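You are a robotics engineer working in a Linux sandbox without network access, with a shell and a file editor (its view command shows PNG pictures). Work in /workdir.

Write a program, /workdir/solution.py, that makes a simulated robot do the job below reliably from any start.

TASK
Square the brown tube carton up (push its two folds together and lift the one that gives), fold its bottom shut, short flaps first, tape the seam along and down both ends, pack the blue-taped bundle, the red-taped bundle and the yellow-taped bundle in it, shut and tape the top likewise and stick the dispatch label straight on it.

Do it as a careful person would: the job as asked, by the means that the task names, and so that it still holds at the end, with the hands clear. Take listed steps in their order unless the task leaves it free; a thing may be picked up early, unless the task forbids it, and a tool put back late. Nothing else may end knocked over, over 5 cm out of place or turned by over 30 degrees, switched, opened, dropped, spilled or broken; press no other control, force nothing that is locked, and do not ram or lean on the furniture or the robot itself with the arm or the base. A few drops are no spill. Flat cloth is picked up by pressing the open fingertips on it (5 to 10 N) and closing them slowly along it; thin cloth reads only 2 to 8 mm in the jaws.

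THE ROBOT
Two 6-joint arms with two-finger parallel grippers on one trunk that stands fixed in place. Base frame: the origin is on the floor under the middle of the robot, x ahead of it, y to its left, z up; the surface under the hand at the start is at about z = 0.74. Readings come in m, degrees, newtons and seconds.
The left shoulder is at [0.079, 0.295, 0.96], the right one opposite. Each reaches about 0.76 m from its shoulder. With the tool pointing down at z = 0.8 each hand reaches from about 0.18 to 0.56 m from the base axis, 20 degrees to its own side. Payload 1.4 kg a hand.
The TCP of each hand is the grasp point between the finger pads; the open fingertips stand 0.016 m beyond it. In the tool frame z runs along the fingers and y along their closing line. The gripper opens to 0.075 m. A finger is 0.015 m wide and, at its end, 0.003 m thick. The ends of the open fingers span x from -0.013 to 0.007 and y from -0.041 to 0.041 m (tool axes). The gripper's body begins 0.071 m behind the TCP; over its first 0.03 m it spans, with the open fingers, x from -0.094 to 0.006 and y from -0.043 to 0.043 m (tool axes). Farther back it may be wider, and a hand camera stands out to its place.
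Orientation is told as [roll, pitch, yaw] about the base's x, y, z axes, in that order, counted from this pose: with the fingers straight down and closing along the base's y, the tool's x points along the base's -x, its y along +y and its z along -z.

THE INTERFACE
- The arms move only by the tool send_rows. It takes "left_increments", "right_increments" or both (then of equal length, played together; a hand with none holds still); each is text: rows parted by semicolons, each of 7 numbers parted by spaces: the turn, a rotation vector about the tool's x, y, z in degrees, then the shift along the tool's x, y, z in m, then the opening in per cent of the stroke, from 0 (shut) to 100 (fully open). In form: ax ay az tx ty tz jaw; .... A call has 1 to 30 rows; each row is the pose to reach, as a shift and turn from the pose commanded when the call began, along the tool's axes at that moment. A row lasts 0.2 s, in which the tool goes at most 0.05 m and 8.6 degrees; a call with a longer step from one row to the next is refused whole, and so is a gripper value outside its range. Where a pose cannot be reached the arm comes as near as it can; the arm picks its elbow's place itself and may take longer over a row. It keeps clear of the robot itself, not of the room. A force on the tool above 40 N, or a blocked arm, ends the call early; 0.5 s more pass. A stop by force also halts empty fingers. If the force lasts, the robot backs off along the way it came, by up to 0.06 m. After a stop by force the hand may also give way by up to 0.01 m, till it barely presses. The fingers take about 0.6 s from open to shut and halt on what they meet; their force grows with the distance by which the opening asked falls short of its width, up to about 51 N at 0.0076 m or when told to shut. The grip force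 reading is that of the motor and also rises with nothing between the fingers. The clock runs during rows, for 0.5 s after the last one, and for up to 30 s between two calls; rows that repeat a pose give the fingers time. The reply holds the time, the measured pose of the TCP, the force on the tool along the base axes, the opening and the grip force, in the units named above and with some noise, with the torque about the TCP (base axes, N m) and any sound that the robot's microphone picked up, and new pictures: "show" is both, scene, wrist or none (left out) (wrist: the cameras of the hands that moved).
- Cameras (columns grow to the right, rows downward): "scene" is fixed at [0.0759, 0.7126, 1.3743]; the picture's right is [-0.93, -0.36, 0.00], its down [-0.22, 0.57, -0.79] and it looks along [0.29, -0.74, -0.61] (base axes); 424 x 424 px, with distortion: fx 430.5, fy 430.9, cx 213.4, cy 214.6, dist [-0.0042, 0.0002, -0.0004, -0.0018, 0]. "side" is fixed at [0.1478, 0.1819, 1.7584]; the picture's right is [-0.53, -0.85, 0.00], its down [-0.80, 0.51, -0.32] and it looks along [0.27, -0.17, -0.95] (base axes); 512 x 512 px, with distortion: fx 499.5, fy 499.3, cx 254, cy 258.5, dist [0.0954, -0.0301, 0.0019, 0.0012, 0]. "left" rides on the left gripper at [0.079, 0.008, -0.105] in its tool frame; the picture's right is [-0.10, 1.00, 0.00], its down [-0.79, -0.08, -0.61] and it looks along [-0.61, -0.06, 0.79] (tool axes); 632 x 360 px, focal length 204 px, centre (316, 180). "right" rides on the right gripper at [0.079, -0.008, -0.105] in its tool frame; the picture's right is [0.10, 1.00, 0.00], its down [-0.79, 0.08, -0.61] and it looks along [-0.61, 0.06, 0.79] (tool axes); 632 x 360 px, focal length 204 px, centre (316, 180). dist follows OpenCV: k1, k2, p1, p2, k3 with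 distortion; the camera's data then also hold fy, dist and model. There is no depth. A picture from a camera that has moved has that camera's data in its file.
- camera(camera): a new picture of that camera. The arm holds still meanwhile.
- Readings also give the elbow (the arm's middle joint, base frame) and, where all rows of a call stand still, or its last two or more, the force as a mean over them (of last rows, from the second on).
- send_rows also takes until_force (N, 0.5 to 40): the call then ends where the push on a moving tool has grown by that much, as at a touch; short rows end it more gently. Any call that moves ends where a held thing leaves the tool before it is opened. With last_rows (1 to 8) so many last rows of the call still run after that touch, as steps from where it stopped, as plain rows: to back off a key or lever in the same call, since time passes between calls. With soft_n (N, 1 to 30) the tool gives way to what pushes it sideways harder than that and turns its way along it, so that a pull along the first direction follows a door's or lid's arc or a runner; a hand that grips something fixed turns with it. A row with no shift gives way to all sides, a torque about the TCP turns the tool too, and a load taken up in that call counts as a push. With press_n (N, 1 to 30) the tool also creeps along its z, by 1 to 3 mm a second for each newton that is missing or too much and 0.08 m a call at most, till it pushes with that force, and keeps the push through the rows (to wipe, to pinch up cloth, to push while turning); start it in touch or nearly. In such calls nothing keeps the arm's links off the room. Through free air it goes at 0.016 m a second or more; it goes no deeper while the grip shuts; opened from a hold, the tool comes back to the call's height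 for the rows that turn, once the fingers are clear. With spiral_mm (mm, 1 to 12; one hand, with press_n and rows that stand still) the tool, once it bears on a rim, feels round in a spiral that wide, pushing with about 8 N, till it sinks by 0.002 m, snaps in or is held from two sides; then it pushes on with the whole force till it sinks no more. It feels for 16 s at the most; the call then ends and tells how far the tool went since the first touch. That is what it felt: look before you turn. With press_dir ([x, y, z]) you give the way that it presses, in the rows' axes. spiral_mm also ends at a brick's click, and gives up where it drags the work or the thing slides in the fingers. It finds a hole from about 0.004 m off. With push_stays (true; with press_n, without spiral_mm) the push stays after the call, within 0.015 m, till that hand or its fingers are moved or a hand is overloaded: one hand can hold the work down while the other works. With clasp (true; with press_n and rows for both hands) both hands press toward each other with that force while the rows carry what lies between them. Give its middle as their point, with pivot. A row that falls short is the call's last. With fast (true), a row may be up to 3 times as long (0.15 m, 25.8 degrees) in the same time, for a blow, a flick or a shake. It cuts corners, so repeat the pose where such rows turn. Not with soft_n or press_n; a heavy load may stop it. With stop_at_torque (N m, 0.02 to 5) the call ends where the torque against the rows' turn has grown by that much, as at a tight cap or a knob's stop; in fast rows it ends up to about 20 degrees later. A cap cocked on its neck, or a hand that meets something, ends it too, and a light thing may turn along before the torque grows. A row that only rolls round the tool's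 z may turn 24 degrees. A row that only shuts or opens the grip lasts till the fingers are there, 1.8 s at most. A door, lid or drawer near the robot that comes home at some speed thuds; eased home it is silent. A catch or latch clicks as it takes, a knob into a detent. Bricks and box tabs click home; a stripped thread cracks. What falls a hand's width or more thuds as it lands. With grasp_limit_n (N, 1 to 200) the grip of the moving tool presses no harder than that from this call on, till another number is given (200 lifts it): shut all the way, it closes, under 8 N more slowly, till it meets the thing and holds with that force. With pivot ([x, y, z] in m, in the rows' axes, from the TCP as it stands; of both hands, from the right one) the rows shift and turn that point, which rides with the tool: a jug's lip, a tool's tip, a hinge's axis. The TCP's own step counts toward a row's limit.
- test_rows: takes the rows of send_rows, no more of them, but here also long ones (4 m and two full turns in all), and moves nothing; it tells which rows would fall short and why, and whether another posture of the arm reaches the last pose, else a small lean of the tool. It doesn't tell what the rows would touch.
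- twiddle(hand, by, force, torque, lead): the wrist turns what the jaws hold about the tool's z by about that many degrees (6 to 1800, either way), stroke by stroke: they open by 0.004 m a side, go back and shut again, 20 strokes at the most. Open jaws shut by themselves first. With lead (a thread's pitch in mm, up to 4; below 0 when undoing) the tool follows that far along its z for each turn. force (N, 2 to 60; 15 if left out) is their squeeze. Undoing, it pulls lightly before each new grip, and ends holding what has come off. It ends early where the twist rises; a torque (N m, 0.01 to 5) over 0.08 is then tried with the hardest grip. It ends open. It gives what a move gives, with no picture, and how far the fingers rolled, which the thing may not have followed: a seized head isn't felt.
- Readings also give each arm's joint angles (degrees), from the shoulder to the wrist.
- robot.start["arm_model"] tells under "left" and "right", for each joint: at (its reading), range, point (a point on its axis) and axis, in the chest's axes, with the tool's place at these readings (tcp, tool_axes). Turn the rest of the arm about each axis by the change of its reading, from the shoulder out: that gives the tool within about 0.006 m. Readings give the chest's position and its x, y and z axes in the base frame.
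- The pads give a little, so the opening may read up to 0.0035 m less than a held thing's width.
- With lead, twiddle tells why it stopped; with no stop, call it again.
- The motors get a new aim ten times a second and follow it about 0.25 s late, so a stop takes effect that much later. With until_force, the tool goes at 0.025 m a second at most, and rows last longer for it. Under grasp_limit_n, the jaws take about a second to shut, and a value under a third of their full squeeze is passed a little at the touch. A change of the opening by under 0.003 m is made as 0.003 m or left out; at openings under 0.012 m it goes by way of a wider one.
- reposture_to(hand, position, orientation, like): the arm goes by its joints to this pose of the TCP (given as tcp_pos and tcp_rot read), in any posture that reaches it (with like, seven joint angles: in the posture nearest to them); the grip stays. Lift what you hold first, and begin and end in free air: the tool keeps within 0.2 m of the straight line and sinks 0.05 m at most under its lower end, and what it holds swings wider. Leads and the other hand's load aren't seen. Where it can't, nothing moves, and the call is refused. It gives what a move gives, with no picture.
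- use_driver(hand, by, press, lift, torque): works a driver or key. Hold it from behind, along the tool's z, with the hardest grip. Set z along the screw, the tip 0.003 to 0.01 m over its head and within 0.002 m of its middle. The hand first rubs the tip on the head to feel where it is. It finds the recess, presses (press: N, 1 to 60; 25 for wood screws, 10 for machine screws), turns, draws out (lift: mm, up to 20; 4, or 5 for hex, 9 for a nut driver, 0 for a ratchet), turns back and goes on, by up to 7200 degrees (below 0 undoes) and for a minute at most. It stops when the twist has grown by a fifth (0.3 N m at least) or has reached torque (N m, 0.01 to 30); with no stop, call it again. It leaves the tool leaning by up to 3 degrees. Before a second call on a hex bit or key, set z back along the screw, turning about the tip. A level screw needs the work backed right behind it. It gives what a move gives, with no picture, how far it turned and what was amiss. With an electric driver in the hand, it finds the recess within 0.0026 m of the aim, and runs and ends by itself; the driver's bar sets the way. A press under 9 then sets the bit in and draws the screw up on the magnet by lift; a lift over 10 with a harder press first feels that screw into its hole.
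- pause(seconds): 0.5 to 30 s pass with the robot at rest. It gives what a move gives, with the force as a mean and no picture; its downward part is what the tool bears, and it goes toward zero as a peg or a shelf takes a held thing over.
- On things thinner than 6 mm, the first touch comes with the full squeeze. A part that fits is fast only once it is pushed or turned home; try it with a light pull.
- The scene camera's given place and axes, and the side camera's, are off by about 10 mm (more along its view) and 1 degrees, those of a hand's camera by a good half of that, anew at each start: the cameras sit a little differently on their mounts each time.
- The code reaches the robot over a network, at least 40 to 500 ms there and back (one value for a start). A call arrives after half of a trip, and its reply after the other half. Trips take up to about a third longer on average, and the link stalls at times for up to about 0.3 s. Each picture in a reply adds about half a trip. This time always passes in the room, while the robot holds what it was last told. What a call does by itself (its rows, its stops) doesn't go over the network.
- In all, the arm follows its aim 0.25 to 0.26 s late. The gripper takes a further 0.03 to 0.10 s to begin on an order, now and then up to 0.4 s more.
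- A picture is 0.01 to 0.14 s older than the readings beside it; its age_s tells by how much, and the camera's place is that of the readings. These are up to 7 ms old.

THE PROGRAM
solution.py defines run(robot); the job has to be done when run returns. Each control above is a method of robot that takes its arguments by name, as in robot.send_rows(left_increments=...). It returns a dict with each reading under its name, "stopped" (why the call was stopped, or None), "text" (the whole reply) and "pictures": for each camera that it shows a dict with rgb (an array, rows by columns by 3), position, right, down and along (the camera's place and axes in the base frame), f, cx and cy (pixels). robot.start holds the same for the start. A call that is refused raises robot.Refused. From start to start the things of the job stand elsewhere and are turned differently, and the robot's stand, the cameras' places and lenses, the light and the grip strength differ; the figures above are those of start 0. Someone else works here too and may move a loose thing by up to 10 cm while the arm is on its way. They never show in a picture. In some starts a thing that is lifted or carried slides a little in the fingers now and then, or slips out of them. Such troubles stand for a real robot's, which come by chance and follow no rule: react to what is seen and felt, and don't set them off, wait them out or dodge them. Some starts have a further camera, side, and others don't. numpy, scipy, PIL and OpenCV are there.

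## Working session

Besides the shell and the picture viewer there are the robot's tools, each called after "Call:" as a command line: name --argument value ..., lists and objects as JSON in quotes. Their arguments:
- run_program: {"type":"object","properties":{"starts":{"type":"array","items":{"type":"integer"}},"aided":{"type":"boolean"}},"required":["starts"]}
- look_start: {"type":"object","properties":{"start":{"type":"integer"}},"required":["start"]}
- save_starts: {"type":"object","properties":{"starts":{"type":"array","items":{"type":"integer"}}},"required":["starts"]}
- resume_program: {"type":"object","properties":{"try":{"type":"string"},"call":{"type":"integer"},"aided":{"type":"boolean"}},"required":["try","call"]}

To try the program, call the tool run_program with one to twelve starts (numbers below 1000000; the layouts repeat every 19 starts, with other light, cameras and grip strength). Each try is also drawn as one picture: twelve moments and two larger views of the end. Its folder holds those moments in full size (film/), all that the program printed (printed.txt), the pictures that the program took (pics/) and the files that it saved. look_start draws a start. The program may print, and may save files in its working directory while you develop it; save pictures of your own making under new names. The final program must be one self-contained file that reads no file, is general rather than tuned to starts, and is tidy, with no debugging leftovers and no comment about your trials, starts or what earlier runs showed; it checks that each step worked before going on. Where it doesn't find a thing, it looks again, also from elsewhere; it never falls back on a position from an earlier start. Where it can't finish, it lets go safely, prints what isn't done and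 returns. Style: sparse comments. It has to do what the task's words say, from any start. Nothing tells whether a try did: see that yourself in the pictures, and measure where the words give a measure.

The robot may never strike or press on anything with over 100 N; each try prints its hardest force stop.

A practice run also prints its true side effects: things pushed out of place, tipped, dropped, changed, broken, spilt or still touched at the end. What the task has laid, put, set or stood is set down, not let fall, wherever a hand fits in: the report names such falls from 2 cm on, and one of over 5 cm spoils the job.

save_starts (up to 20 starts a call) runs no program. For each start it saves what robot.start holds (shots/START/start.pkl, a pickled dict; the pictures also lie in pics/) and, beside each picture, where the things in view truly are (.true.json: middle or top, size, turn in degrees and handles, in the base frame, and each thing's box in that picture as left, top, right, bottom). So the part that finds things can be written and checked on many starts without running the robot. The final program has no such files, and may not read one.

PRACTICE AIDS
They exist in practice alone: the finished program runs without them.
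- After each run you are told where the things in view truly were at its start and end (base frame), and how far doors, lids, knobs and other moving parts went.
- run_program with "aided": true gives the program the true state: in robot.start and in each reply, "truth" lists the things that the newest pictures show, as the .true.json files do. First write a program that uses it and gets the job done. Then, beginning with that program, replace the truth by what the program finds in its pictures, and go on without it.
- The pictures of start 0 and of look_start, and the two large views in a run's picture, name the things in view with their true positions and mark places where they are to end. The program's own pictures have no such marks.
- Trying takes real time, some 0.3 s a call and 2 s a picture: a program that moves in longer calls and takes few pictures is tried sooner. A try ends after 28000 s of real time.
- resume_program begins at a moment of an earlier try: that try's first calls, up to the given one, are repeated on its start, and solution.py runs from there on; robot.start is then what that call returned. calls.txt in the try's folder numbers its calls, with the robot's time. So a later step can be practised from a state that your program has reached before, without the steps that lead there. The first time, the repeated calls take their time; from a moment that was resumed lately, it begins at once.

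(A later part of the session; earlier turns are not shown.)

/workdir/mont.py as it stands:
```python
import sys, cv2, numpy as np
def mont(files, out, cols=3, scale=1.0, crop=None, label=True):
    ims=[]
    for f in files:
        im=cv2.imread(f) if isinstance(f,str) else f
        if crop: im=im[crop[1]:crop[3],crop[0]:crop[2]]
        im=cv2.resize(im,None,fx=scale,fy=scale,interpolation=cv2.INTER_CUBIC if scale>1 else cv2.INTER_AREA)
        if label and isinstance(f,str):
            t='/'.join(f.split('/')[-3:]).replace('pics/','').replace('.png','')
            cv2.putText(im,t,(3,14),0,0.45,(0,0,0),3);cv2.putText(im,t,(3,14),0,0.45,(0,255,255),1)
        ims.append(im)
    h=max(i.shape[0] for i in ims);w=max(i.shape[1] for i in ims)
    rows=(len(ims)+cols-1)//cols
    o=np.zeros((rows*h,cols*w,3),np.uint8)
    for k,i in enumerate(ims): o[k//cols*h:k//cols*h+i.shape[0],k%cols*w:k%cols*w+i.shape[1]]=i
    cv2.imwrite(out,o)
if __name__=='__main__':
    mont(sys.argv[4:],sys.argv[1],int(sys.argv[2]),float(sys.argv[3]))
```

```bash
cd /workdir && ./rg 141_start46 475 670 200 | head -70
```

```text
 478 locate None L(0.383 0.119 -6.8) c91 f[3 6 1 -1] share [0.83, 0.09] n 73 true(0.388 0.117 0.905 -8.0)
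 478 == job.stand_up(job.packing)
 478 plan grasping 58 [facing=-0.309 lean=9.76 along=-0.000259 bend=15] 0.1s
 478 spot (0.393 -0.001 85.8) 12 11.8s
 478 STAND right (0.393 -0.001 85.8) t=931
 478 plan standing 32 [facing=-0.227 lean=27.3 along=0.0153 bend=16.3 last=85.9] 1.4s
 480 R[309 34 1026.9] f[0.1 0.8 -1.6] r0 w52.0 
 484 inspect True L(0.381 0.116 -7.5) c90 f[2 5 4 3] share [0.83] n 449 true(0.388 0.117 0.905 -8.0)
 485 R[352 23 905.4] f[2.3 3.9 -0.8] r2 w52.0 
 486 R[354 27 927.6] f[0.5 0.9 -1.5] r2 w2.5 car(390 121 911 -7) ft-5
 487 R[336 -12 946.4] f[0.7 0.9 -0.8] r4 w2.5 car(319 5 848 84) ft-2
 488 R[315 -9 893.9] f[-0. 0.1 -0.8] r2 w2.5 car(317 8 794 85) ft3
 489 R[314 -9 893.3] f[0.1 0.3 -0.8] r1 w37.5 ft1
 490 R[316 -34 934.8] f[-0.2 0.1 0.6] r2 w37.5 
 493 inspect True C(0.392 0.002 86.2) c90 f[4 6 0 4] share [0.87] n 425 true(0.317 0.008 0.792 85.0)
 493 == pack
 493 plan hauling 54 [lean=72.2 along=0.0913] 0.1s
 493 plan hauling 49 [lean=67.8 along=0.0921] 0.1s
 493 plan hauling 53 [lean=70.9 along=0.0907] 0.2s
 493 plan hauling 49 [lean=69.9 along=0.0921] 0.2s
 493 plan packing 10 [lean=20.2 near_tilt=9.68 far_tilt=-18.5 middle_tilt=-4.16] 0.2s
 493 PUT_IN blue bundle 0 t=969
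 493 plan taking 26 [facing=0 lean=0] 0.0s
 493 plan taking 26 [facing=0 lean=0] 0.0s
 495 L[275 401 982.8] f[-0.3 -0. 2.5] r1 w60.0 
 499 check blue bundle True (0.259 0.607 114.1) true(0.291 0.601 0.758 23.0)
 500 L[258 608 760.9] f[0.2 -0.2 -0.9] r5 w60.0 bea(-5 650 744 180) van(-78 664 755 0)
 501 L[259 605 750.3] f[0.4 0.1 -1.3] r6 w60.0 
 502 L[258 606 751.6] f[0.3 0.3 0.] r3 w60.0 
 503 L[259 608 753.3] f[0. 0.1 -0.1] r1 w38.2 
 504 L[261 607 777.7] f[-0.2 -0. 0.8] r3 w38.2 b(291 602 781 23)
 505 grip blue bundle [0.6 1.3 1.2 -0.2 -1.7 0.] share 0.81 n 76 est [0.261 0.606 0.783] true(0.291 0.602 0.781 23.0) tilt 0
 505 plan packing 10 [lean=20.2 near_tilt=9.68 far_tilt=-18.5 middle_tilt=-4.16] 0.2s
 510 inspect True C(0.392 0.002 86.3) c91 f[5 7 1 0] share [0.83] n 419 true(0.317 0.008 0.792 85.0)
 511 grip blue bundle [1. 0.9 0.8 -0.1 0.6 0.2] share 0.71 n 66 est [0.39 -0.02 0.997] true(0.391 -0.027 0.995 175.0) tilt 21
 512 L[348 3 783.5] f[-0.3 -0.1 -1.4] r3 w38.2 b(356 0 787 175)
 513 L[351 2 771.3] f[-0.5 0.1 -1.7] r3 w38.2 b(358 -2 775 175) lt-0
 514 L[353 -3 763.5] f[-0.8 0.7 -0.5] r1 w38.2 b(361 -6 768 175) lt-4
 515 L[352 -2 764.3] f[-0.6 0.5 -1.8] r3 w46.4 b(359 -6 765 175)
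 516 L[391 -2 970.9] f[-0.4 0.3 2.] r6 w46.4 lt-1
 517 shows_inside False 
 557 TROUBLE in put_in: the blue bundle is nowhere to be seen
 557 FREE_HANDS t=1060
 565 locate None C(0.390 0.002 86.0) c90 f[4 4 5 5] share [0.84, 0.84, 0.78, 0.67, 0.61, 0.52, 0.51] n 422 true(0.316 0.007 0.792 85.0)
 565 plan hauling 53 [lean=72.3 along=0.0915] 0.2s
 565 plan hauling 52 [lean=66.8 along=0.0904] 0.2s
 565 plan hauling 53 [lean=70.3 along=0.0905] 0.2s
 565 plan hauling 53 [lean=69.3 along=0.0903] 0.2s
 565 plan packing 7 [lean=20 near_tilt=6.56 far_tilt=-18.3 middle_tilt=-3.98] 0.2s
 565 PUT_IN blue bundle 0 t=1068
 565 plan taking 26 [facing=0 lean=0] 0.0s
 565 plan taking 26 [facing=0 lean=0] 0.0s
 567 L[293 87 1038.2] f[0.1 0.2 0.2] r2 w60.3 
 591 check blue bundle False (0.362 -0.002 -85.6) true(0.359 -0.006 0.765 175.0)
 591 plan taking -6 [facing=0 lean=0] 0.1s
 596 check blue bundle True (0.368 -0.004 -86.7) true(0.359 -0.006 0.765 175.0)
 597 L[368 -5 772.8] f[1.1 -0.1 -6.4] r4 w60.3 bea(-5 580 744 180) ft-2
 <598 the left forearm leant on something, up to 5 N
 598 L[370 -8 763.1] f[1.2 0.4 -6.7] r4 w60.3 b(365 -7 765 178)
 599 L[370 -8 763.2] f[1.1 0.4 -6.7] r2 w60.3 
 <600 the left forearm leant on something, up to 5 N
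 600 L[371 -9 762.6] f[0.9 0.5 -6.] r3 w60.4 
 <601 the left forearm leant on something, up to 5 N
 601 L[368 -4 813.1] f[-0.1 -0.1 0.9] r3 w60.3 
 609 plan taking -1 [facing=0 lean=0] 0.0s
 618 check blue bundle False (0.360 0.005 -85.0) true(0.365 -0.007 0.765 178.0)
 618 plan taking -1 [facing=0 lean=0] 0.0s
 622 check blue bundle True (0.360 0.005 -85.0) true(0.365 -0.007 0.765 178.0)
 623 L[367 0 766.2] f[-0.7 0.4 -2.5] r4 w60.1 car(314 6 792 86)
 624 L[366 1 755.8] f[-0.5 0.2 -2.9] r1 w60.3 
```

```bash
cd /workdir && grep -n "^446\|^ *446\|^ *445\|^ *447" runs/141_start36/calls.txt | cut -c1-200; ls runs/141_start36/pics | awk -F_ '$1>=455 && $1<=462'; ls runs/141_start46/pics | awk -F_ '$1>=520 && $1<=535'; cat src/40_sight.py | sed -n 1,120p
```

```text
445:445 770.7 s send_rows
446:446 770.8 s camera
447:447 774.3 s send_rows
457_left.json
457_left.png
458_scene.json
458_scene.png
459_side.json
459_side.png
524_right.json
524_right.png
525_scene.json
525_scene.png
526_side.json
526_side.png
530_left.json
530_left.png
531_scene.json
531_scene.png
532_side.json
532_side.png


# ---------------------------------------------------------------- sight

CARD_COLOUR = vec(166, 136, 98)
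TINTS = {
    "card": lambda r, g, b, s: np.minimum((r - b) / s - 0.055, 0.33 - (r - b) / s) / 0.06,
    "white": lambda r, g, b, s: np.minimum((b - 125) / 50, (0.09 - np.abs(r - b) / s) / 0.03),
    "orange": lambda r, g, b, s: np.minimum((r - b) / s - 0.22, (r - g) / s - 0.085) / 0.05,
    "red": lambda r, g, b, s: np.minimum((r - g) / s - 0.1, (r - g - 2.5 * (g - b)) / s - 0.02) / 0.05,
    "yellow": lambda r, g, b, s: np.minimum((g - b - 1.3 * (r - g)) / s - 0.025, (r - b) / s - 0.065) / 0.03,
    "green": lambda r, g, b, s: np.minimum((g - r) / s - 0.006, (g - b) / s + 0.004) / 0.016,
    "blue": lambda r, g, b, s: np.minimum(((b - r) / s - 0.075) / 0.06, (b - 95) / 30),
    "navy": lambda r, g, b, s: ((b - r) / s - 0.13) / 0.08,
}


def slab(pose, low, high):
    return pose @ np.array([(x, y, z) for x in (low[0], high[0]) for y in (low[1], high[1]) for z in (low[2], high[2])])


def drum(pose, radius, low, high, sides=20):
    turns = np.arange(sides) * 360 / sides
    return pose @ np.vstack([vec(radius * cos(turns), radius * sin(turns), z) for z in (low, high)])


def gripper_solids(width):
    """The gripper as its own camera sees it, in tool axes."""
    finger = np.array([(0.007, -0.002, 0.017), (-0.01, -0.002, 0.017), (0.007, 0.004, 0.017), (0.006, 0.013, -0.02),
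                       (0.006, -0.002, -0.07), (0.006, 0.024, -0.058), (0.006, 0.02, -0.072), (-0.055, -0.002, -0.052)])
    return [(finger + vec(0, width / 2, 0)) * vec(1, side, 1) for side in (1, -1)] + [
        slab(Pose(), (-0.09, -0.046, -0.12), (0.007, 0.046, -0.063))]


def pick(image, spots, outside=0.0):
    spots = np.float32(spots)
    return cv2.remap(image, spots[..., 0], spots[..., 1], cv2.INTER_LINEAR, borderValue=outside)


class View:
    """A picture, the place of its camera, and what hides things in it."""

    def __init__(self, camera, picture, readings, widths):
        self.camera, self.raw, self.readings, self.widths = camera, picture["rgb"], readings, widths
        u, _, v = np.linalg.svd(np.column_stack([picture["right"], picture["down"], picture["along"]]))
        self.pose = self.given = Pose(picture["position"], u @ v)
        self.mount = readings[camera].inv() @ self.given if camera in HANDS else None
        self.focal = vec(picture["f"], picture.get("fy", picture["f"]))
        self.centre = vec(picture["cx"], picture["cy"]) - 0.5
        self.dist = picture.get("dist")
        self.size = self.raw.shape[:2]

    def develop(self, gain, balls, boxes, solids):
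        self.gain, self.tints = np.float32(gain), {}
        rows, columns = np.mgrid[1.5:self.size[0]:4, 1.5:self.size[1]:4]
        rays = unit(vec((columns - self.centre[0]) / self.focal[0], (rows - self.centre[1]) / self.focal[1], 1)) @ self.pose.R.T
        offsets = balls[:, :3] - self.pose.p
        along = rays @ offsets.T
        front = np.where((along > 0) & (norm(offsets) ** 2 - along ** 2 < balls[:, 3] ** 2), along, 9).min(-1)
        for box in boxes:
            front = np.minimum(front, box.hit(self.pose.p, rays))
        front[self.paint(solids, 4) > 0] = 0
        self.front = cv2.erode(np.float32(front), np.ones((3, 3), np.uint8))

    def project(self, points, pose=None):
        pose = pose or self.pose
        local = (points - pose.p) @ pose.R
        xy = local[..., :2] / np.maximum(local[..., 2:], 0.005)
        if self.dist is not None:
            k1, k2, p1, p2, k3 = self.dist
            x, y = xy[..., 0], xy[..., 1]
            r = np.minimum(x * x + y * y, 0.7)
            grow = 1 + r * (k1 + r * (k2 + r * k3))
            xy = vec(x * grow + 2 * p1 * x * y + p2 * (r + 2 * x * x), y * grow + p1 * (r + 2 * y * y) + 2 * p2 * x * y)
        return xy * self.focal + self.centre

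    def depth(self, points):
        return (points - self.pose.p) @ self.pose.R[:, 2]

    def sees(self, points):
        spots = self.project(points)
        inside = ((spots > 3) & (spots < vec(*self.size[::-1]) - 4)).all(-1) & (self.depth(points) > 0.02)
        cells = np.where(inside[..., None], spots // 4, 0).astype(int)
        return inside & (norm(points - self.pose.p) < self.front[cells[..., 1], cells[..., 0]] + 0.01)

    def paint(self, solids, shrink=1):
        mask = np.zeros([math.ceil((n - (shrink - 1) / 2) / shrink) for n in self.size], np.uint8)
        for solid in solids:
            depth = self.depth(solid) - 0.01
            if (depth < 0).any():
                cuts = [a + (b - a) * da / (da - db) for a, da in zip(solid, depth) for b, db in zip(solid, depth) if da > 0 > db]
                solid = np.array([*solid[depth > 0], *cuts])
            if len(solid):
                spots = (self.project(solid) + 0.5) / shrink - 0.5
                cv2.fillConvexPoly(mask, cv2.convexHull(np.int32(spots * 16)), 1, shift=4)
        return mask

    def tint(self, colour):
        """For each pixel, how surely it has that colour."""
        if colour not in self.tints:
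            r, g, b = np.moveaxis(cv2.GaussianBlur(self.raw * self.gain, (0, 0), 0.7), -1, 0)
            self.tints[colour] = np.uint8(255 * np.clip(TINTS.get(colour, colour)(r, g, b, r + g + b + 30), 0, 1))
        return self.tints[colour] / np.float32(255)


def evidence(views, colour, points):
    """For an array of points, from -1 to 1: how surely the cameras see that colour there."""
    total = weights = 0
    for view in views:
        rays = points - view.pose.p
        weight = view.sees(points) * np.abs(rays[..., 2]) / norm(rays) ** 3
        total = total + weight * (2 * pick(view.tint(colour), view.project(points)) - 1)
        weights = weights + weight
    return total / (weights + 0.05)


CELL = 0.005
PLAN = vec(*np.meshgrid(np.arange(0, 1.0, CELL), np.arange(-0.85, 0.85, CELL), indexing="ij"), 0)
```

```bash
cd /workdir && ls runs/141_start36/pics | awk -F_ '$1>=443 && $1<=458' | grep png; ls runs/141_start46/pics | grep png | awk -F_ '$1>=527 && $1<=545'; python3 mont.py v/m.png 2 1 runs/141_start36/pics/457_left.png runs/141_start46/pics/530_left.png
```

```text
443_side.png
451_right.png
452_scene.png
453_side.png
457_left.png
458_scene.png
530_left.png
531_scene.png
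532_side.png
538_left.png
541_left.png
542_scene.png
543_side.png
544_left.png
```

View /workdir/v/m.png

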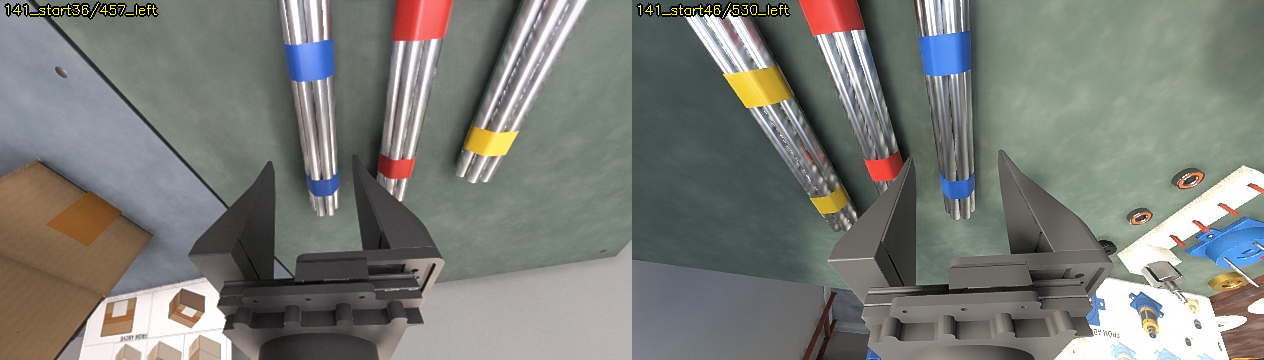

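```bash
cd /workdir && ls runs/141_start36/pics | grep png | awk -F_ '$1>=457 && $1<=490' | tr '\n' ' '; echo; ls runs/141_start46/pics | grep png | awk -F_ '$1>=530 && $1<=570' | tr '\n' ' '; sed -n 430,450p runs/141_start36/calls.txt | tr '\n' ';'
```

```text
457_left.png 458_scene.png 459_side.png 464_left.png 466_left.png 467_scene.png 468_side.png 469_left.png 475_left.png 477_left.png 478_scene.png 479_side.png 481_right.png 482_scene.png 483_side.png 485_left.png 486_scene.png 487_side.png 489_right.png 490_scene.png 
530_left.png 531_scene.png 532_side.png 538_left.png 541_left.png 542_scene.png 543_side.png 544_left.png 550_left.png 552_left.png 553_scene.png 554_side.png 556_right.png 557_scene.png 558_side.png 560_left.png 561_scene.png 562_side.png 564_right.png 565_scene.png 566_side.png 568_left.png 569_scene.png 570_side.png 430 745.4 s camera;431 747.1 s send_rows;432 748.1 s send_rows;433 749.7 s send_rows;434 751.2 s send_rows;435 751.4 s camera;436 757.4 s send_rows;437 757.6 s camera;438 757.8 s camera;439 758.1 s camera;440 758.5 s camera;441 764.0 s send_rows;442 765.1 s send_rows;443 766.2 s send_rows;444 767.4 s send_rows;445 770.7 s send_rows;446 770.8 s camera;447 774.3 s send_rows;448 774.5 s camera;449 774.7 s camera;450 775.0 s camera;
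```

```bash
cd /workdir && python3 mont.py v/m.png 2 1 runs/141_start36/pics/475_left.png runs/141_start46/pics/550_left.png
```

```text
(no output)
```

View /workdir/v/m.png

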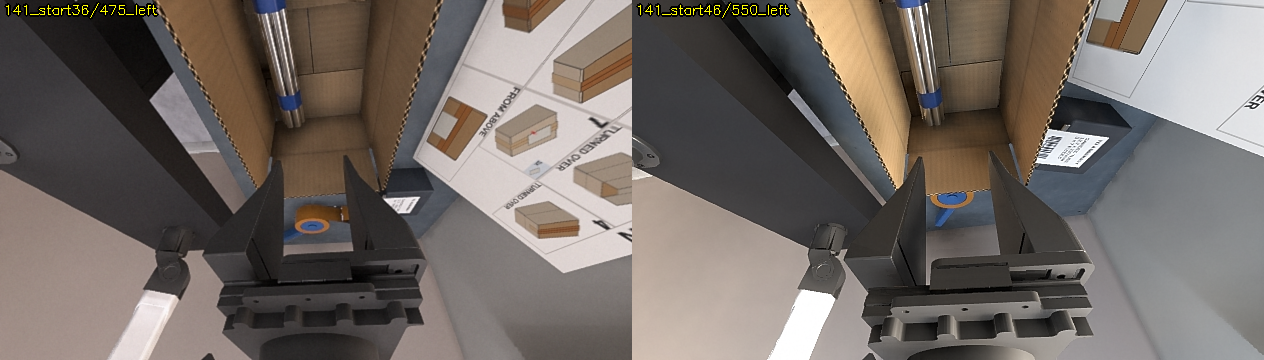

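```bash
cd /workdir && cat > p.py <<'EOF'
import cv2, numpy as np
for f,(x,y) in (("runs/141_start36/pics/475_left.png",(290,102)),("runs/141_start46/pics/550_left.png",(298,100)),("runs/141_start36/pics/475_left.png",(268,5))):
    im=cv2.imread(f)[...,::-1].astype(float)
    print(im[y-3:y+4:3,x-9:x+10:3].astype(int).tolist())
EOF
./py p.py; cat src/50_things.py | sed -n 70,138p; sed -n 1,140p src/60_looking.py
```

```text
[[[26, 39, 76], [33, 52, 100], [36, 57, 108], [34, 56, 109], [46, 62, 111], [30, 44, 81], [33, 41, 70]], [[25, 34, 63], [31, 50, 95], [34, 55, 104], [36, 57, 110], [39, 59, 111], [31, 45, 84], [31, 41, 73]], [[28, 31, 53], [32, 47, 90], [34, 54, 102], [36, 58, 109], [38, 59, 113], [37, 50, 93], [40, 44, 65]]]
[[[38, 44, 65], [45, 58, 94], [44, 60, 101], [43, 62, 108], [45, 65, 113], [31, 50, 91], [29, 44, 80]], [[44, 46, 62], [45, 58, 92], [48, 63, 104], [44, 62, 107], [43, 63, 111], [32, 51, 93], [30, 46, 83]], [[47, 45, 54], [42, 53, 86], [44, 60, 101], [43, 62, 107], [40, 60, 110], [37, 56, 99], [35, 43, 68]]]
[[[44, 59, 106], [51, 66, 115], [56, 72, 122], [62, 79, 129], [60, 76, 129], [73, 84, 133], [34, 51, 98]], [[41, 57, 100], [51, 67, 116], [55, 71, 121], [63, 77, 128], [62, 78, 131], [65, 79, 130], [40, 55, 102]], [[35, 50, 91], [46, 62, 110], [53, 70, 121], [58, 76, 125], [62, 77, 130], [58, 72, 126], [51, 63, 109]]]

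    def mouth(self):
        return self.at @ Pose(vec(WIDTH / 2 * cos(self.corner), -DEPTH / 2, CARD + WIDTH / 2 * sin(self.corner)), rx(90))


def row(colour, z, xs, ys, weight=1.0):
    return [(colour, x, y, z, weight) for x in np.atleast_1d(xs) for y in np.atleast_1d(ys)]


def ring(colour, z, x, y, radius, count):
    return [(colour, x + radius * cos(a), y + radius * sin(a), z, 1.0) for a in np.arange(count) * 360 / count]


FLAT = SimpleNamespace(
    name="carton", yaws=np.arange(-165, -14, 3), least=0.45,
    probes=row("card", 0.008, np.linspace(-0.105, 0.265, 7), (-0.112, 0, 0.112)) + row("card", 0.008, (-0.105, 0.265), (-0.055, 0.055))
    + row("card", 0.008, np.linspace(-0.1, 0.26, 6), (-0.15, 0.15), -1) + row("card", 0.008, (-0.14, 0.3), (-0.1, -0.03, 0.03, 0.1), -1),
    shapes=lambda at: Lying(at, 2).shapes(),
    boxes=lambda at: [Box(at, (-0.124, -0.131, 0), (0.284, 0.131, 0.013))])

BAND, BUNDLE_HALF = 0.062, vec(0.11, 0.019, 0.0175)


def bundle(colour):
    return SimpleNamespace(
        name=colour + " bundle", colour=colour, yaws=np.arange(-90, 90, 5), least=0.45, share=0.25,
        hand="left", jaw=80, squeeze=40, leeway=0.006, widths=(0.029, 0.047), weight=4.0,
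        balls=np.array([(x, 0, BUNDLE_HALF[2], 0.02) for x in np.linspace(-0.095, 0.095, 7)]),
        probes=row(colour, 0.025, (-BAND - 0.005, -BAND + 0.005, BAND - 0.005, BAND + 0.005), (-0.006, 0.006))
        + row(colour, 0.025, (-0.1, -0.02, 0.02, 0.1), 0, -1),
        shapes=lambda at: [(colour, [drum(at @ Pose((x, 0, 0.017), ry(90)), 0.019, -0.012, 0.012, 12) for x in (-BAND, BAND)])],
        boxes=lambda at: [Box(at.along(z=BUNDLE_HALF[2]), -BUNDLE_HALF, BUNDLE_HALF)])


BUNDLES = [bundle(colour) for colour in ("blue", "red", "yellow")]

# The tape gun lies on its side, its nose toward +x.
ROLL, ROLLER, GUN_MIDDLE = vec(0.034, 0.01, 0), vec(0.142, -0.05, 0), 0.029
GUN = SimpleNamespace(
    name="tape gun", yaws=np.arange(-180, 180, 5), least=0.34, share=0.42,
    hand="right", jaw=70, squeeze=200, leeway=0.009, widths=(0.017, 0.026), weight=4.9,
    balls=np.array([(x, -0.017, GUN_MIDDLE, 0.02) for x in (-0.138, -0.105)] + [(0.1, -0.025, GUN_MIDDLE, 0.031), (0.14, -0.043, GUN_MIDDLE, 0.028)]
                   + [(0.028 + 0.03 * cos(a), 0.007 + 0.03 * sin(a), GUN_MIDDLE, 0.03) for a in range(0, 360, 72)]),
    probes=ring("orange", 0.053, *ROLL[:2], 0.045, 8) + ring("navy", 0.053, *ROLL[:2], 0.024, 4)
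    + row("navy", 0.035, np.linspace(-0.14, -0.05, 6), -0.017) + row("navy", 0.035, (-0.12, -0.07), (-0.055, 0.02), -1),
    shapes=lambda at: [("orange", [drum(at.along(*ROLL), 0.053, 0.004, 0.052)]),
                       ("navy", [drum(at.along(*ROLL), 0.036, 0.051, 0.052)]),
                       ("navy", [slab(at, (-0.1535, -0.027, 0.014), (-0.028, -0.007, 0.044))])],
    boxes=lambda at: [Box(at, (-0.155, -0.03, 0), (-0.03, -0.004, 0.048)), Box(at, (-0.035, -0.055, 0), (0.09, 0.064, 0.058)),
                      Box(at, (0.09, -0.063, 0), (0.157, -0.01, 0.056))])

# The label lies on its feeder and overhangs it toward -x.
LABEL_HALF, LABEL_HEIGHT = (0.057, 0.038), 0.0752
LABEL = SimpleNamespace(
    name="label", yaws=np.arange(-60, 91, 5), least=0.35, share=0.55,
    probes=row("white", LABEL_HEIGHT, (-0.048, -0.015, 0.015, 0.048), (-0.03, 0.03))
    + row("white", LABEL_HEIGHT, (-0.04, 0, 0.04), (-0.05, 0.05), -1) + row("white", LABEL_HEIGHT, (-0.07, 0.07), (-0.02, 0.02), -1),
    shapes=lambda at: [("white", [slab(at, (-LABEL_HALF[0], -LABEL_HALF[1], LABEL_HEIGHT), (*LABEL_HALF, LABEL_HEIGHT + 0.0001))])],
    boxes=lambda at: [Box(at, (-0.036, -0.06, 0), (0.086, 0.06, 0.076)), Box(at, (-0.057, -0.038, 0.072), (0, 0.038, 0.078))])

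# The leaflet leans back toward +x from the middle of its foot.
LEANING = 27.0
LEAFLET = SimpleNamespace(
    name="leaflet", yaws=np.arange(-30, 76, 3), least=0.3,
    probes=[probe for z in (0.02, 0.12, 0.24) for x in [z * sin(LEANING) / cos(LEANING)] for probe in
            row("white", z, x, np.linspace(-0.195, 0.195, 7)) + row("white", z, x, (-0.235, 0.235), -1)]
    + row("white", 0.02, -0.035, np.linspace(-0.195, 0.195, 7), -1),
    shapes=lambda at: [("white", [slab(at.turned(ry(LEANING)), (0, -0.21, 0), (0.0001, 0.21, 0.297))])],
    boxes=lambda at: [Box(at.turned(ry(LEANING)), (0, -0.21, -0.05), (0.25, 0.21, 0.297))])


# ---------------------------------------------------------------- looking

REST = {"left": Pose((0.27, 0.4, 1.0), aim(15, 10)), "right": Pose((0.27, -0.4, 1.0), aim(-15, 10))}
LOW_DOWN = Box(Pose(), (-1, -1, 0), (2, 1, 0.86))
NEAR_ZONE = [LOW_DOWN, Box(Pose(), (0.49, -1, 0), (2, 1, 2)), Box(Pose(), (-1, 0.5, 0), (2, 1, 2)), Box(Pose(), (-1, -1, 0), (2, -0.56, 2))]
OFFSET_SPREAD = vec(1, 1, 1, 3, 3, 3)
MOUNT_SPREAD, STAND_SPREAD = vec(0.004, 0.004, 0.004, 0.6, 0.6, 0.6), vec(0.008, 0.008, 0.015, 1, 1, 1)


class Eyes(Arms):
    def __init__(self, robot):
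        super().__init__(robot)
        self.cameras = list(robot.start["pictures"])
        self.fixed = [camera for camera in self.cameras if camera not in HANDS]
        self.fix = {camera: np.zeros(6) for camera in self.cameras}
        self.gain = {camera: np.ones(3) for camera in self.cameras}
        self.first_views = [self.view(camera, picture) for camera, picture in robot.start["pictures"].items()]
        self.mount = {view.camera: view.mount for view in self.first_views}
        self.at = {}

    def view(self, camera, picture, screens=()):
        view = View(camera, picture, {hand: self.reading(hand) for hand in HANDS}, {hand: self.width(hand) for hand in HANDS})
        return self.develop(view, screens)

    def develop(self, view, screens=()):
        balls, solids = [], []
        view.pose = view.given @ nudge(self.fix[view.camera])
        for hand in HANDS:
            q = self.true_joints(hand, view.readings[hand])
            arm = Stance(hand, q, 100 * view.widths[hand] / STROKE, self.held[hand])
            balls.append(np.column_stack([arm.centres, arm.radii])[GRIPPER if hand == view.camera else 0:])
            if hand == view.camera:
                view.pose = tool_at(hand, q) @ view.mount @ nudge(self.fix[hand])
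                solids = [view.pose @ (view.mount.inv() @ solid) for solid in gripper_solids(view.widths[hand])]
        view.develop(self.gain[view.camera], np.vstack(balls), [*TRUNK, *screens], solids)
        return view

    def shoot(self, *cameras, screens=()):
        views = []
        for camera in cameras:
            reply = self.robot.camera(camera=camera)
            self.reply = {**self.reply, **reply}
            views.append(self.view(camera, reply["pictures"][camera], screens))
        return views

    def eye_pose(self, hand, target, bearing, slope, distance, roll, above=17.0):
        """The tool's pose from which its camera sees the target clear of the fingers."""
        R = aim(bearing, 90 - slope, roll + 90) @ rx(-above)
        return Pose(target, R).along(0, distance * sin(above), -distance * cos(above)) @ self.mount[hand].inv()

    def reach(self, hand, pose):
        try:
            self.go(hand, pose)
        except Trouble:
            return False
        return True

    def peer(self, hand, target, bearing=None, slope=(35, 60, 89), distance=(0.2, 0.27, 0.5), avoid=()):
        """Takes the hand where its camera sees the target well."""
        here, other = self.aimed_joints(hand), self.stance(OTHER[hand])
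        ahead = heading(target - ROOT[hand])

        def score(c):
            arm = self.stance(hand, self.eye_pose(hand, target, c.bearing, c.slope, c.distance, c.roll), self.jaw[hand], self.held[hand])
            room = np.minimum(self.ease(arm, beside=other, avoid=[TABLE_TOP, *self.boxes.get("carton", ()), *avoid]), 45)
            return [room - 0.004 * norm((arm.q - here) * SWEEP)]

        c = search(score, 35, bearing=bearing or (ahead - 120, ahead, ahead + 120, 1), slope=slope, distance=distance, roll=(-180, 0, 180, 0))
        return c.ease > 6 and self.reach(hand, self.eye_pose(hand, target, c.bearing, c.slope, c.distance, c.roll))

    def note(self, thing, values):
        self.at[thing.name] = spot(*values[:3])
        self.boxes[thing.name] = thing.boxes(self.at[thing.name])

    def spy(self, thing, views, near=None):
        """The thing's place on the table as these views show it, or None."""
        allowed = self.footing > -0.03 if near is None else norm((PLAN - near)[..., :2]) < 0.16
        for box in self.boxes.get(GUN.name, ()) if thing is not GUN else ():
            allowed = allowed & (box.distance(PLAN + UP * (TABLE + 0.02)) > 0.09)
        values, score = find(views, thing.probes, thing.yaws, allowed)
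        fit = adjust(lambda v: thing.shapes(spot(*v)), values, (0.02, 0.02, 6), views, (8, 4, 3))
        if score > thing.least * (0.6 if fit.share > 0.65 and fit.matched > 60 else 1):
            return fit.values if fit.matched > 12 else values
        return None

    def sweep(self, screens=()):
        """Views of the table all round, from close to the robot."""
        for bearing in (0, 40, -40):
            for hand in HANDS:
                target = ROOT[hand] * vec(1, 0.7, 0) + vec(0.45 * cos(bearing), 0.45 * sin(bearing), TABLE)
                if self.peer(hand, target, slope=(35, 50, 80), distance=(0.3, 0.45, 0.6), avoid=NEAR_ZONE):
                    yield self.shoot(hand, *self.fixed, screens=screens)

    # ------------------------------------------------------------ calibration

    def telling_poses(self, hand, target, count):
        """Postures that look at the target and differ enough to tell each joint's offset from the camera's own."""
        rng = np.random.default_rng(2)
        draws = rng.uniform((-180, 40, 0.22, -180), (180, 88, 0.5, 180), (12000, 4))
        arm = self.stance(hand, self.eye_pose(hand, target, *draws.T), self.jaw[hand])
        q = arm.q[self.ease(arm, beside=self.stance(OTHER[hand]), avoid=NEAR_ZONE) > 15]
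        tool, points, axes = forward(hand, q)
        eye = tool @ self.mount[hand]
        shifts = np.radians(np.cross(axes, eye.p[:, None] - points)) @ eye.R / 0.002
        effects = np.concatenate([shifts, axes @ eye.R / 0.4], -1) * OFFSET_SPREAD[:, None]
        effects = np.concatenate([effects, np.tile(np.diag(MOUNT_SPREAD / vec(*[0.002] * 3, *[0.4] * 3)), (len(q), 1, 1))], 1)
        known, chosen = np.eye(12), []
        for _ in range(min(count, len(q))):
            best = np.linalg.slogdet(known + effects @ flip(effects))[1].argmax()
            known = known + effects[best] @ effects[best].T
            chosen.append(q[best])
        here = self.aimed_joints(hand)
        while chosen:
            here = chosen.pop(np.argmin([norm((q - here) * SWEEP) for q in chosen]))
            yield tool_at(hand, here)

    def tune(self, views, things, reaches):
        """Fits the joints' offsets, the cameras' places and the things' places to the views, all at once."""
        places = np.ravel([(*self.at[thing.name].p[:2], self.at[thing.name].yaw) for thing in things])
        begun = np.concatenate([*self.offset.values(), *self.fix.values(), places])
        spread = np.concatenate([OFFSET_SPREAD] * 2 + [MOUNT_SPREAD if camera in HANDS else STAND_SPREAD for camera in self.cameras]
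                                + [(0.03, 0.03, 6)] * len(things))
        count = 12 + 6 * len(self.cameras)
        joints = [self.true_joints(v.camera, v.readings[v.camera]) - self.offset[v.camera] if v.mount else None for v in views]

        def cameras(values):
            parts = values[:count].reshape(-1, 6)
            offset, fix = dict(zip(HANDS, parts)), {camera: nudge(part) for camera, part in zip(self.cameras, parts[2:])}
            return [(tool_at(v.camera, q + offset[v.camera]) @ v.mount if v.mount else v.given) @ fix[v.camera] for v, q in zip(views, joints)]

        def model(values):
            return [shape for thing, place in zip(things, values[count:].reshape(-1, 3)) for shape in thing.shapes(spot(*place))]

        fit = adjust(model, begun, spread, views, reaches, cameras, usual=np.append(np.zeros(count), places))
        parts = fit.values[:count].reshape(-1, 6)
        self.offset, self.fix = dict(zip(HANDS, parts)), dict(zip(self.cameras, parts[2:]))
        for thing, place in zip(things, fit.values[count:].reshape(-1, 3)):
            self.note(thing, place)
```

```bash
cd /workdir && cat src/65_planning.py
```

```text
# ---------------------------------------------------------------- planning

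EITHER = (-1, 0, 1, 0)


def plan(**ranges):
    """Marks a method that works a motion out, and rates its ease, for values within these ranges."""
    def mark(method):
        method.ranges = ranges
        return method
    return mark


def sign(value):
    return np.where(value < 0, -1.0, 1.0)


class Planner(Eyes):
    def __init__(self, robot):
        super().__init__(robot)
        self.grips, self.homes, self.moves, self.confirmed, self.located = {}, {}, 0, None, None

    def best(self, method, *given, **ranges):
        return self.suited(method, *given, search(lambda c: [method(*given, c).ease], effort=2, **{**method.ranges, **ranges}))

    def suited(self, method, *given):
        motion = method(*given)
        motion.c, motion.ease = given[-1], np.min(motion.ease)
        return motion

    def best_spot(self, uses, **ranges):
        """The spot that suits all its uses, each a planning method with its arguments. Gives the spot and its ease.

        Each spot tries several variants of each use; those that did well at good spots are bred on."""
        rng, stock, variants = np.random.default_rng(3), {}, 8

        def rated(spots):
            for k, (method, *given) in enumerate(uses(spot(*np.repeat(spots, variants, 0).T))):
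                low, wished, high, _, named = spans(method.ranges)
                size = (len(spots) * variants, len(low))
                parents = rng.choice(stock.get(k, [wished]), size[0]) + rng.normal(size=size) * (high - low) * rng.choice((0, 0.04, 0.12), size)
                trials = np.where(rng.random(size) < (0.08 if stock else 0.7), rng.uniform(low, high, size), np.clip(parents, low, high))
                ease = method(*given, named(trials.T)).ease.reshape(-1, variants)
                yield np.column_stack([ease.max(1), trials.reshape(*ease.shape, -1)[np.arange(len(ease)), ease.argmax(1)]])

        def score(c):
            fittest = [np.vstack(parts) for parts in zip(*map(rated, np.array_split(vec(c.x, c.y, c.yaw), len(c.x) // 60)))]
            eases = [trials[:, 0] for trials in fittest]
            good = np.argsort(-np.minimum(eases, 15).sum(0))[:len(c.x) // 4]
            stock.update({k: trials[good, 1:] for k, trials in enumerate(fittest)})
            return eases

        c = search(score, effort=2, **ranges)
        return spot(c.x, c.y, c.yaw), c.ease

    def well_placed(self, uses, enough, moving, move, *given, **ranges):
        """Tells whether the carton's spot suits some uses; if there is a clearly better one, moves it there instead."""
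        carton = self.carton
        ease = min(self.best(*use).ease for use in uses(carton))
        if ease < max(enough - 4 * self.moves, -6):
            goal, better = self.best_spot(lambda at: [*uses(carton.but(at=at)), (moving, carton, *given, at)], **ranges)
            if better > ease + 4 and (np.array(carton.at.gap(goal)) > (0.012, 3)).any():
                self.moves += 1
                move(*given, goal)
                return False
        self.moves = 0
        return True

    def room(self, box, without=()):
        """The ease for a thing that fills this box."""
        points = box.points((7, 5, 3))
        gaps = [np.minimum(other.distance(points).min(-1), box.distance(other.points()).min(-1)) for other in self.obstacles("carton", *without)]
        return least(*[8 + 1000 * gap for gap in gaps])

    def support(self, box):
        """How far inside the edge of table and bench a box stands."""
        cells = np.round((box.points((5, 3, 1)) - PLAN[0, 0]) / CELL).astype(int)
        return least(1000 * self.footing[tuple(np.clip(cells[..., k], 0, PLAN.shape[k] - 1) for k in range(2))].min(-1))

    # ------------------------------------------------------------ keeping track of things

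    def place(self, carton):
        self.carton = carton
        self.boxes["carton"] = carton.boxes()

    def fit(self, guess, views, doubt, reaches):
        def carton(v):
            return guess.but(at=spot(*v[:3]), corner=v[3], flaps=v[4:])

        values = np.array([*guess.at.p[:2], guess.at.yaw, guess.corner, *guess.flaps])
        fit = adjust(lambda v: carton(v).shapes(), values, np.multiply((0.01, 0.01, 3, 3, 4, 4, 4, 4), doubt), views, reaches, finest=0.0016)
        fit.carton = carton(fit.values)
        return fit

    def inspect(self, hands, doubt=1, enough=0.6):
        """Corrects the carton's place and shape from where the cameras are now. Tells whether they show it about as expected."""
        fit = self.fit(self.carton, self.shoot(*hands, *self.fixed), doubt, (20, 10, 5, 3))
        if fit.share > enough:
            self.place(fit.carton)
        return fit.share > enough

    def review(self, hands, *others):
        """Sees what has become of the carton: what was expected, or else one of the others."""
        if not self.inspect(hands, 2):
            self.locate(self.carton, *others)

    def locate(self, *guesses):
        """Looks for the carton with the hands clear, wherever near its guessed places it may be."""
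        guesses = guesses or [self.carton]
        for attempt in range(3):
            views = []
            for hand in HANDS:
                target = guesses[0].frame @ vec(0, 0, -DEPTH / 2)
                if self.peer(hand, target, slope=(20, 55 - 12 * attempt, 80), distance=(0.25, 0.36, 0.6), avoid=self.wary(0.06)):
                    views += self.shoot(hand)
            views += self.shoot(*self.fixed)
            fits = [self.fit(guess, views, 3, (24, 12, 6, 3)) for guess in guesses]
            if max(fit.share for fit in fits) < 0.75:
                shifts = np.arange(-0.15, 0.16, 0.03)
                trials = [guess.but(at=guess.at.moved(x, y).turned(rz(turn)))
                          for guess in guesses for x in shifts for y in shifts for turn in (-40, -20, 0, 20, 40)]
                trials.sort(key=lambda trial: -overlap(views, *trial.shapes()[0]))
                fits += [self.fit(trial, views, 4, (30, 20, 12, 6, 3)) for trial in trials[:5]]
            fit = max(fits, key=lambda fit: fit.share * fit.matched)
            if fit.share > 0.65 - 0.04 * attempt:
                self.located = fit.carton
                return self.place(fit.carton)
        raise Trouble("the carton cannot be made out")

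    def wary(self, margin):
        points = np.vstack([box.points() for box in self.boxes["carton"]])
        return [Box(Pose(), points.min(0) - margin, points.max(0) + margin)]

    def check(self, thing, *hands):
        """Corrects a thing's place from where the cameras are now; if it has gone, finds it anew and says so."""
        at, views = self.at[thing.name], self.shoot(*hands, *self.fixed, screens=self.boxes["carton"])
        fit = adjust(lambda v: thing.shapes(spot(*v)), (*at.p[:2], at.yaw), (0.008, 0.008, 3), views, (14, 7, 4, 3))
        if fit.share > thing.share and fit.matched > 15:
            self.note(thing, fit.values)
            return at.gap(self.at[thing.name])[0] < 0.015
        if at is self.confirmed:
            return True
        self.look_for(thing)
        self.confirmed = self.at[thing.name] if at.gap(self.at[thing.name])[0] < 0.01 else None
        return False

    def look_for(self, thing):
        near, views, screens = self.at[thing.name].p, [], self.boxes["carton"]
        for hand in sorted(HANDS, key=lambda hand: norm(ROOT[hand] - near)) * 2:
            if self.peer(hand, near, slope=(35, 50 if views else 70, 89), distance=(0.22, 0.33, 0.6), avoid=[LOW_DOWN]):
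                more = self.shoot(hand, *self.fixed, screens=screens)
                views += more
                for some in (more, more[:1], views):
                    place = self.spy(thing, some, near)
                    if place is not None:
                        return self.note(thing, place)
        for more in self.sweep(screens):
            views += more
            place = self.spy(thing, views)
            if place is not None:
                return self.note(thing, place)
        raise Trouble("the %s is nowhere to be seen" % thing.name)

    # ------------------------------------------------------------ getting there and away

    def rest(self, *hands):
        for hand in hands or HANDS:
            if self.aimed(hand).gap(REST[hand])[0] > 0.01:
                self.go(hand, REST[hand])

    def stand_by(self, motion):
        """Takes the hands to where a motion begins, and a hand that it does not use out of the way."""
        if motion.ease < -7:
            raise Trouble("there is no room for the arms")
        for hand in set(HANDS) - set(motion.ready):
            self.rest(hand)
        for hand, (pose, jaw) in motion.ready.items():
            jaw = self.jaw[hand] if self.load[hand][0] else jaw
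            self.grip(hand, jaw)
            if not jaw and not self.load[hand][0] and self.width(hand) > 0.0015:
                raise Trouble("the fingers have caught on something")
            if self.stance(hand, pose, jaw, self.held[hand]).apart(self.stance(OTHER[hand])) < min(motion.ease, 30) - 2:
                self.rest(OTHER[hand])
            self.go(hand, pose)

    def prepare(self, method, *given, **ranges):
        """Plans a motion at the carton, goes to its beginning, and suits it to what is seen from there."""
        motion = self.best(method, self.carton, *given, **ranges)
        self.stand_by(motion)
        expected = self.carton
        if not self.inspect(motion.ready, 1, 0.35 if expected is self.located else 0.5) or expected.at.gap(self.carton.at)[0] > 0.02:
            raise Trouble("the carton is not where it was")
        return self.suited(method, self.carton, *given, motion.c)

    def withdraw(self):
        """Lets go of the carton and draws the hands back from whatever they touch."""
        for hand in HANDS:
            self.settle(hand)
            if min(self.stance(hand).gap(box) for box in [TABLE_TOP, *self.obstacles("trunk")]) > 20:
                continue
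            if 0.001 < self.width(hand) < 0.008:
                self.grip(hand, 40)
            tool, other = self.tool(hand), self.stance(OTHER[hand])
            away = lambda c: tool.along(z=-c.back).moved(z=c.up)

            def score(c):
                arm = self.stance(hand, away(c), self.jaw[hand], self.held[hand])
                return [self.ease(arm, beside=other, avoid=[TABLE_TOP, *self.boxes.get("carton", ())])]

            try:
                self.move(0.06, **{hand: away(search(score, back=(0, 0.05, 0.09), up=(0, 0.02, 0.12)))})
            except Trouble:
                pass

    # ------------------------------------------------------------ carrying things

    def holds(self, thing):
        return self.width(thing.hand) > thing.widths[0]

    def grasp(self, thing, method, *given, **ranges):
        """Closes the fingers on a thing on the table."""
        hand = thing.hand
        for _ in range(5):
            motion = self.best(method, self.at[thing.name], *given, **ranges)
            self.stand_by(motion)
            if not self.check(thing, hand):
                continue
            self.homes.setdefault(thing.name, self.at[thing.name])
            pose = self.at[thing.name] @ motion.grip
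            self.move(0.08, **{hand: [pose.moved(z=0.04), pose.moved(z=0.01)]})
            self.exact(0.002, **{hand: pose})
            if self.tool(hand).gap(pose)[0] < thing.leeway:
                self.grip(hand, 0, thing.squeeze)
            if self.holds(thing) and self.width(hand) < thing.widths[1]:
                self.grips[thing.name] = motion.grip
                self.hold(hand, motion.grip, thing.balls, thing.weight)
                del self.boxes[thing.name]
                return motion
            self.grip(hand, thing.jaw)
            self.move(0.1, **{hand: pose.moved(z=0.06)})
            self.look_for(thing)
        raise Trouble("the %s cannot be taken hold of" % thing.name)

    def lift(self, thing, method, *given, **ranges):
        grip = self.grasp(thing, method, *given, **ranges).grip
        self.move(0.06, **{thing.hand: (self.at[thing.name] @ grip).moved(z=0.025)})
        self.check_grip(thing)

    def views_of_load(self, hand, *cameras):
        balls, self.held[hand] = self.held[hand], NOTHING
        views = self.shoot(*cameras)
        self.held[hand] = balls
        return views

    def check_grip(self, thing):
        """Sees how a carried thing has slid between the pads. A little is allowed for; after more it has to be taken anew."""
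        views, tool, meant = self.views_of_load(thing.hand, thing.hand), self.tool(thing.hand), self.grips[thing.name]
        if not self.holds(thing):
            raise Trouble("the %s has slipped out" % thing.name)
        fits = [adjust(lambda v: thing.shapes(tool @ nudge(v) @ meant.inv()), (0, 0, down, 0, tilt, 0), (0.006, 0.002, 0.005, 1.5, 4, 1), views, (24, 12, 6, 3))
                for down, tilt in ((0, 0), (0.012, 0), (0.026, 0), (0, -12), (0, 12))]
        fit = max(fits, key=lambda fit: fit.share * (1.25 if fit is fits[0] else 1))
        if fit.share > 0.4 and fit.matched > 15:
            self.grips[thing.name] = meant @ nudge(fit.values * (1, 0, 1, 0, 1, 0)).inv()
            self.hold(thing.hand, self.grips[thing.name], thing.balls, thing.weight)
            if norm(fit.values[:3]) > 0.012 or abs(fit.values[4]) > 7:
                raise Trouble("the %s has slid in the fingers" % thing.name)
        return fit

    def set_down(self, thing, pose, jaw):
        """Lowers a thing from just above its place, and lets go."""
        self.move(0.05, **{thing.hand: pose.moved(z=0.006)})
        self.hold(thing.hand)
        self.move(0.05, **{thing.hand: pose})
        self.grip(thing.hand, jaw)
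        del self.grips[thing.name]

    def lay(self, thing, goal):
        pose = goal @ self.grips[thing.name]
        if self.aimed(thing.hand).gap(pose)[0] > 0.035:
            self.go(thing.hand, pose.moved(z=0.03))
        self.set_down(thing, pose, thing.jaw)
        self.note(thing, (*goal.p[:2], goal.yaw))
        self.move(0.1, **{thing.hand: pose.moved(z=0.06)})
        self.check(thing, thing.hand)

    def free_hands(self):
        """Lays a carried thing back where it was, or finds it where it has fallen."""
        lost = {}
        for thing in (GUN, *BUNDLES):
            if thing.name in self.grips and not self.holds(thing):
                lost[thing.name] = self.tool(thing.hand) @ self.grips.pop(thing.name).inv()
                self.note(thing, (*lost[thing.name].p[:2], lost[thing.name].yaw))
                self.hold(thing.hand)
        self.withdraw()
        for thing in (GUN, *BUNDLES):
            if thing.name in self.grips:
                self.lay(thing, self.at[thing.name])
            elif thing.name in lost:
                self.look_for(thing)

    def guesses(self):
        carton = self.carton
        if isinstance(carton, Lying):
            return [carton] + [carton.but(corner=corner) for corner in (88, 45, 20, 4) if not carton.sealed]
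        return [carton] + [carton.but(flaps=flaps) for flaps in FLAP_STAGES]

    def persist(self, done, advance, patience=6):
        """Takes step after step, looking afresh after any trouble, until the result is there."""
        troubles = []
        while len(troubles) < patience:
            try:
                if troubles:
                    self.free_hands()
                    self.locate(*self.guesses())
                for _ in range(14):
                    if done():
                        return
                    advance()
                raise Trouble("the steps lead nowhere")
            except (Trouble, self.robot.Refused) as trouble:
                troubles.append(trouble)
        raise Trouble(troubles[-1])
```

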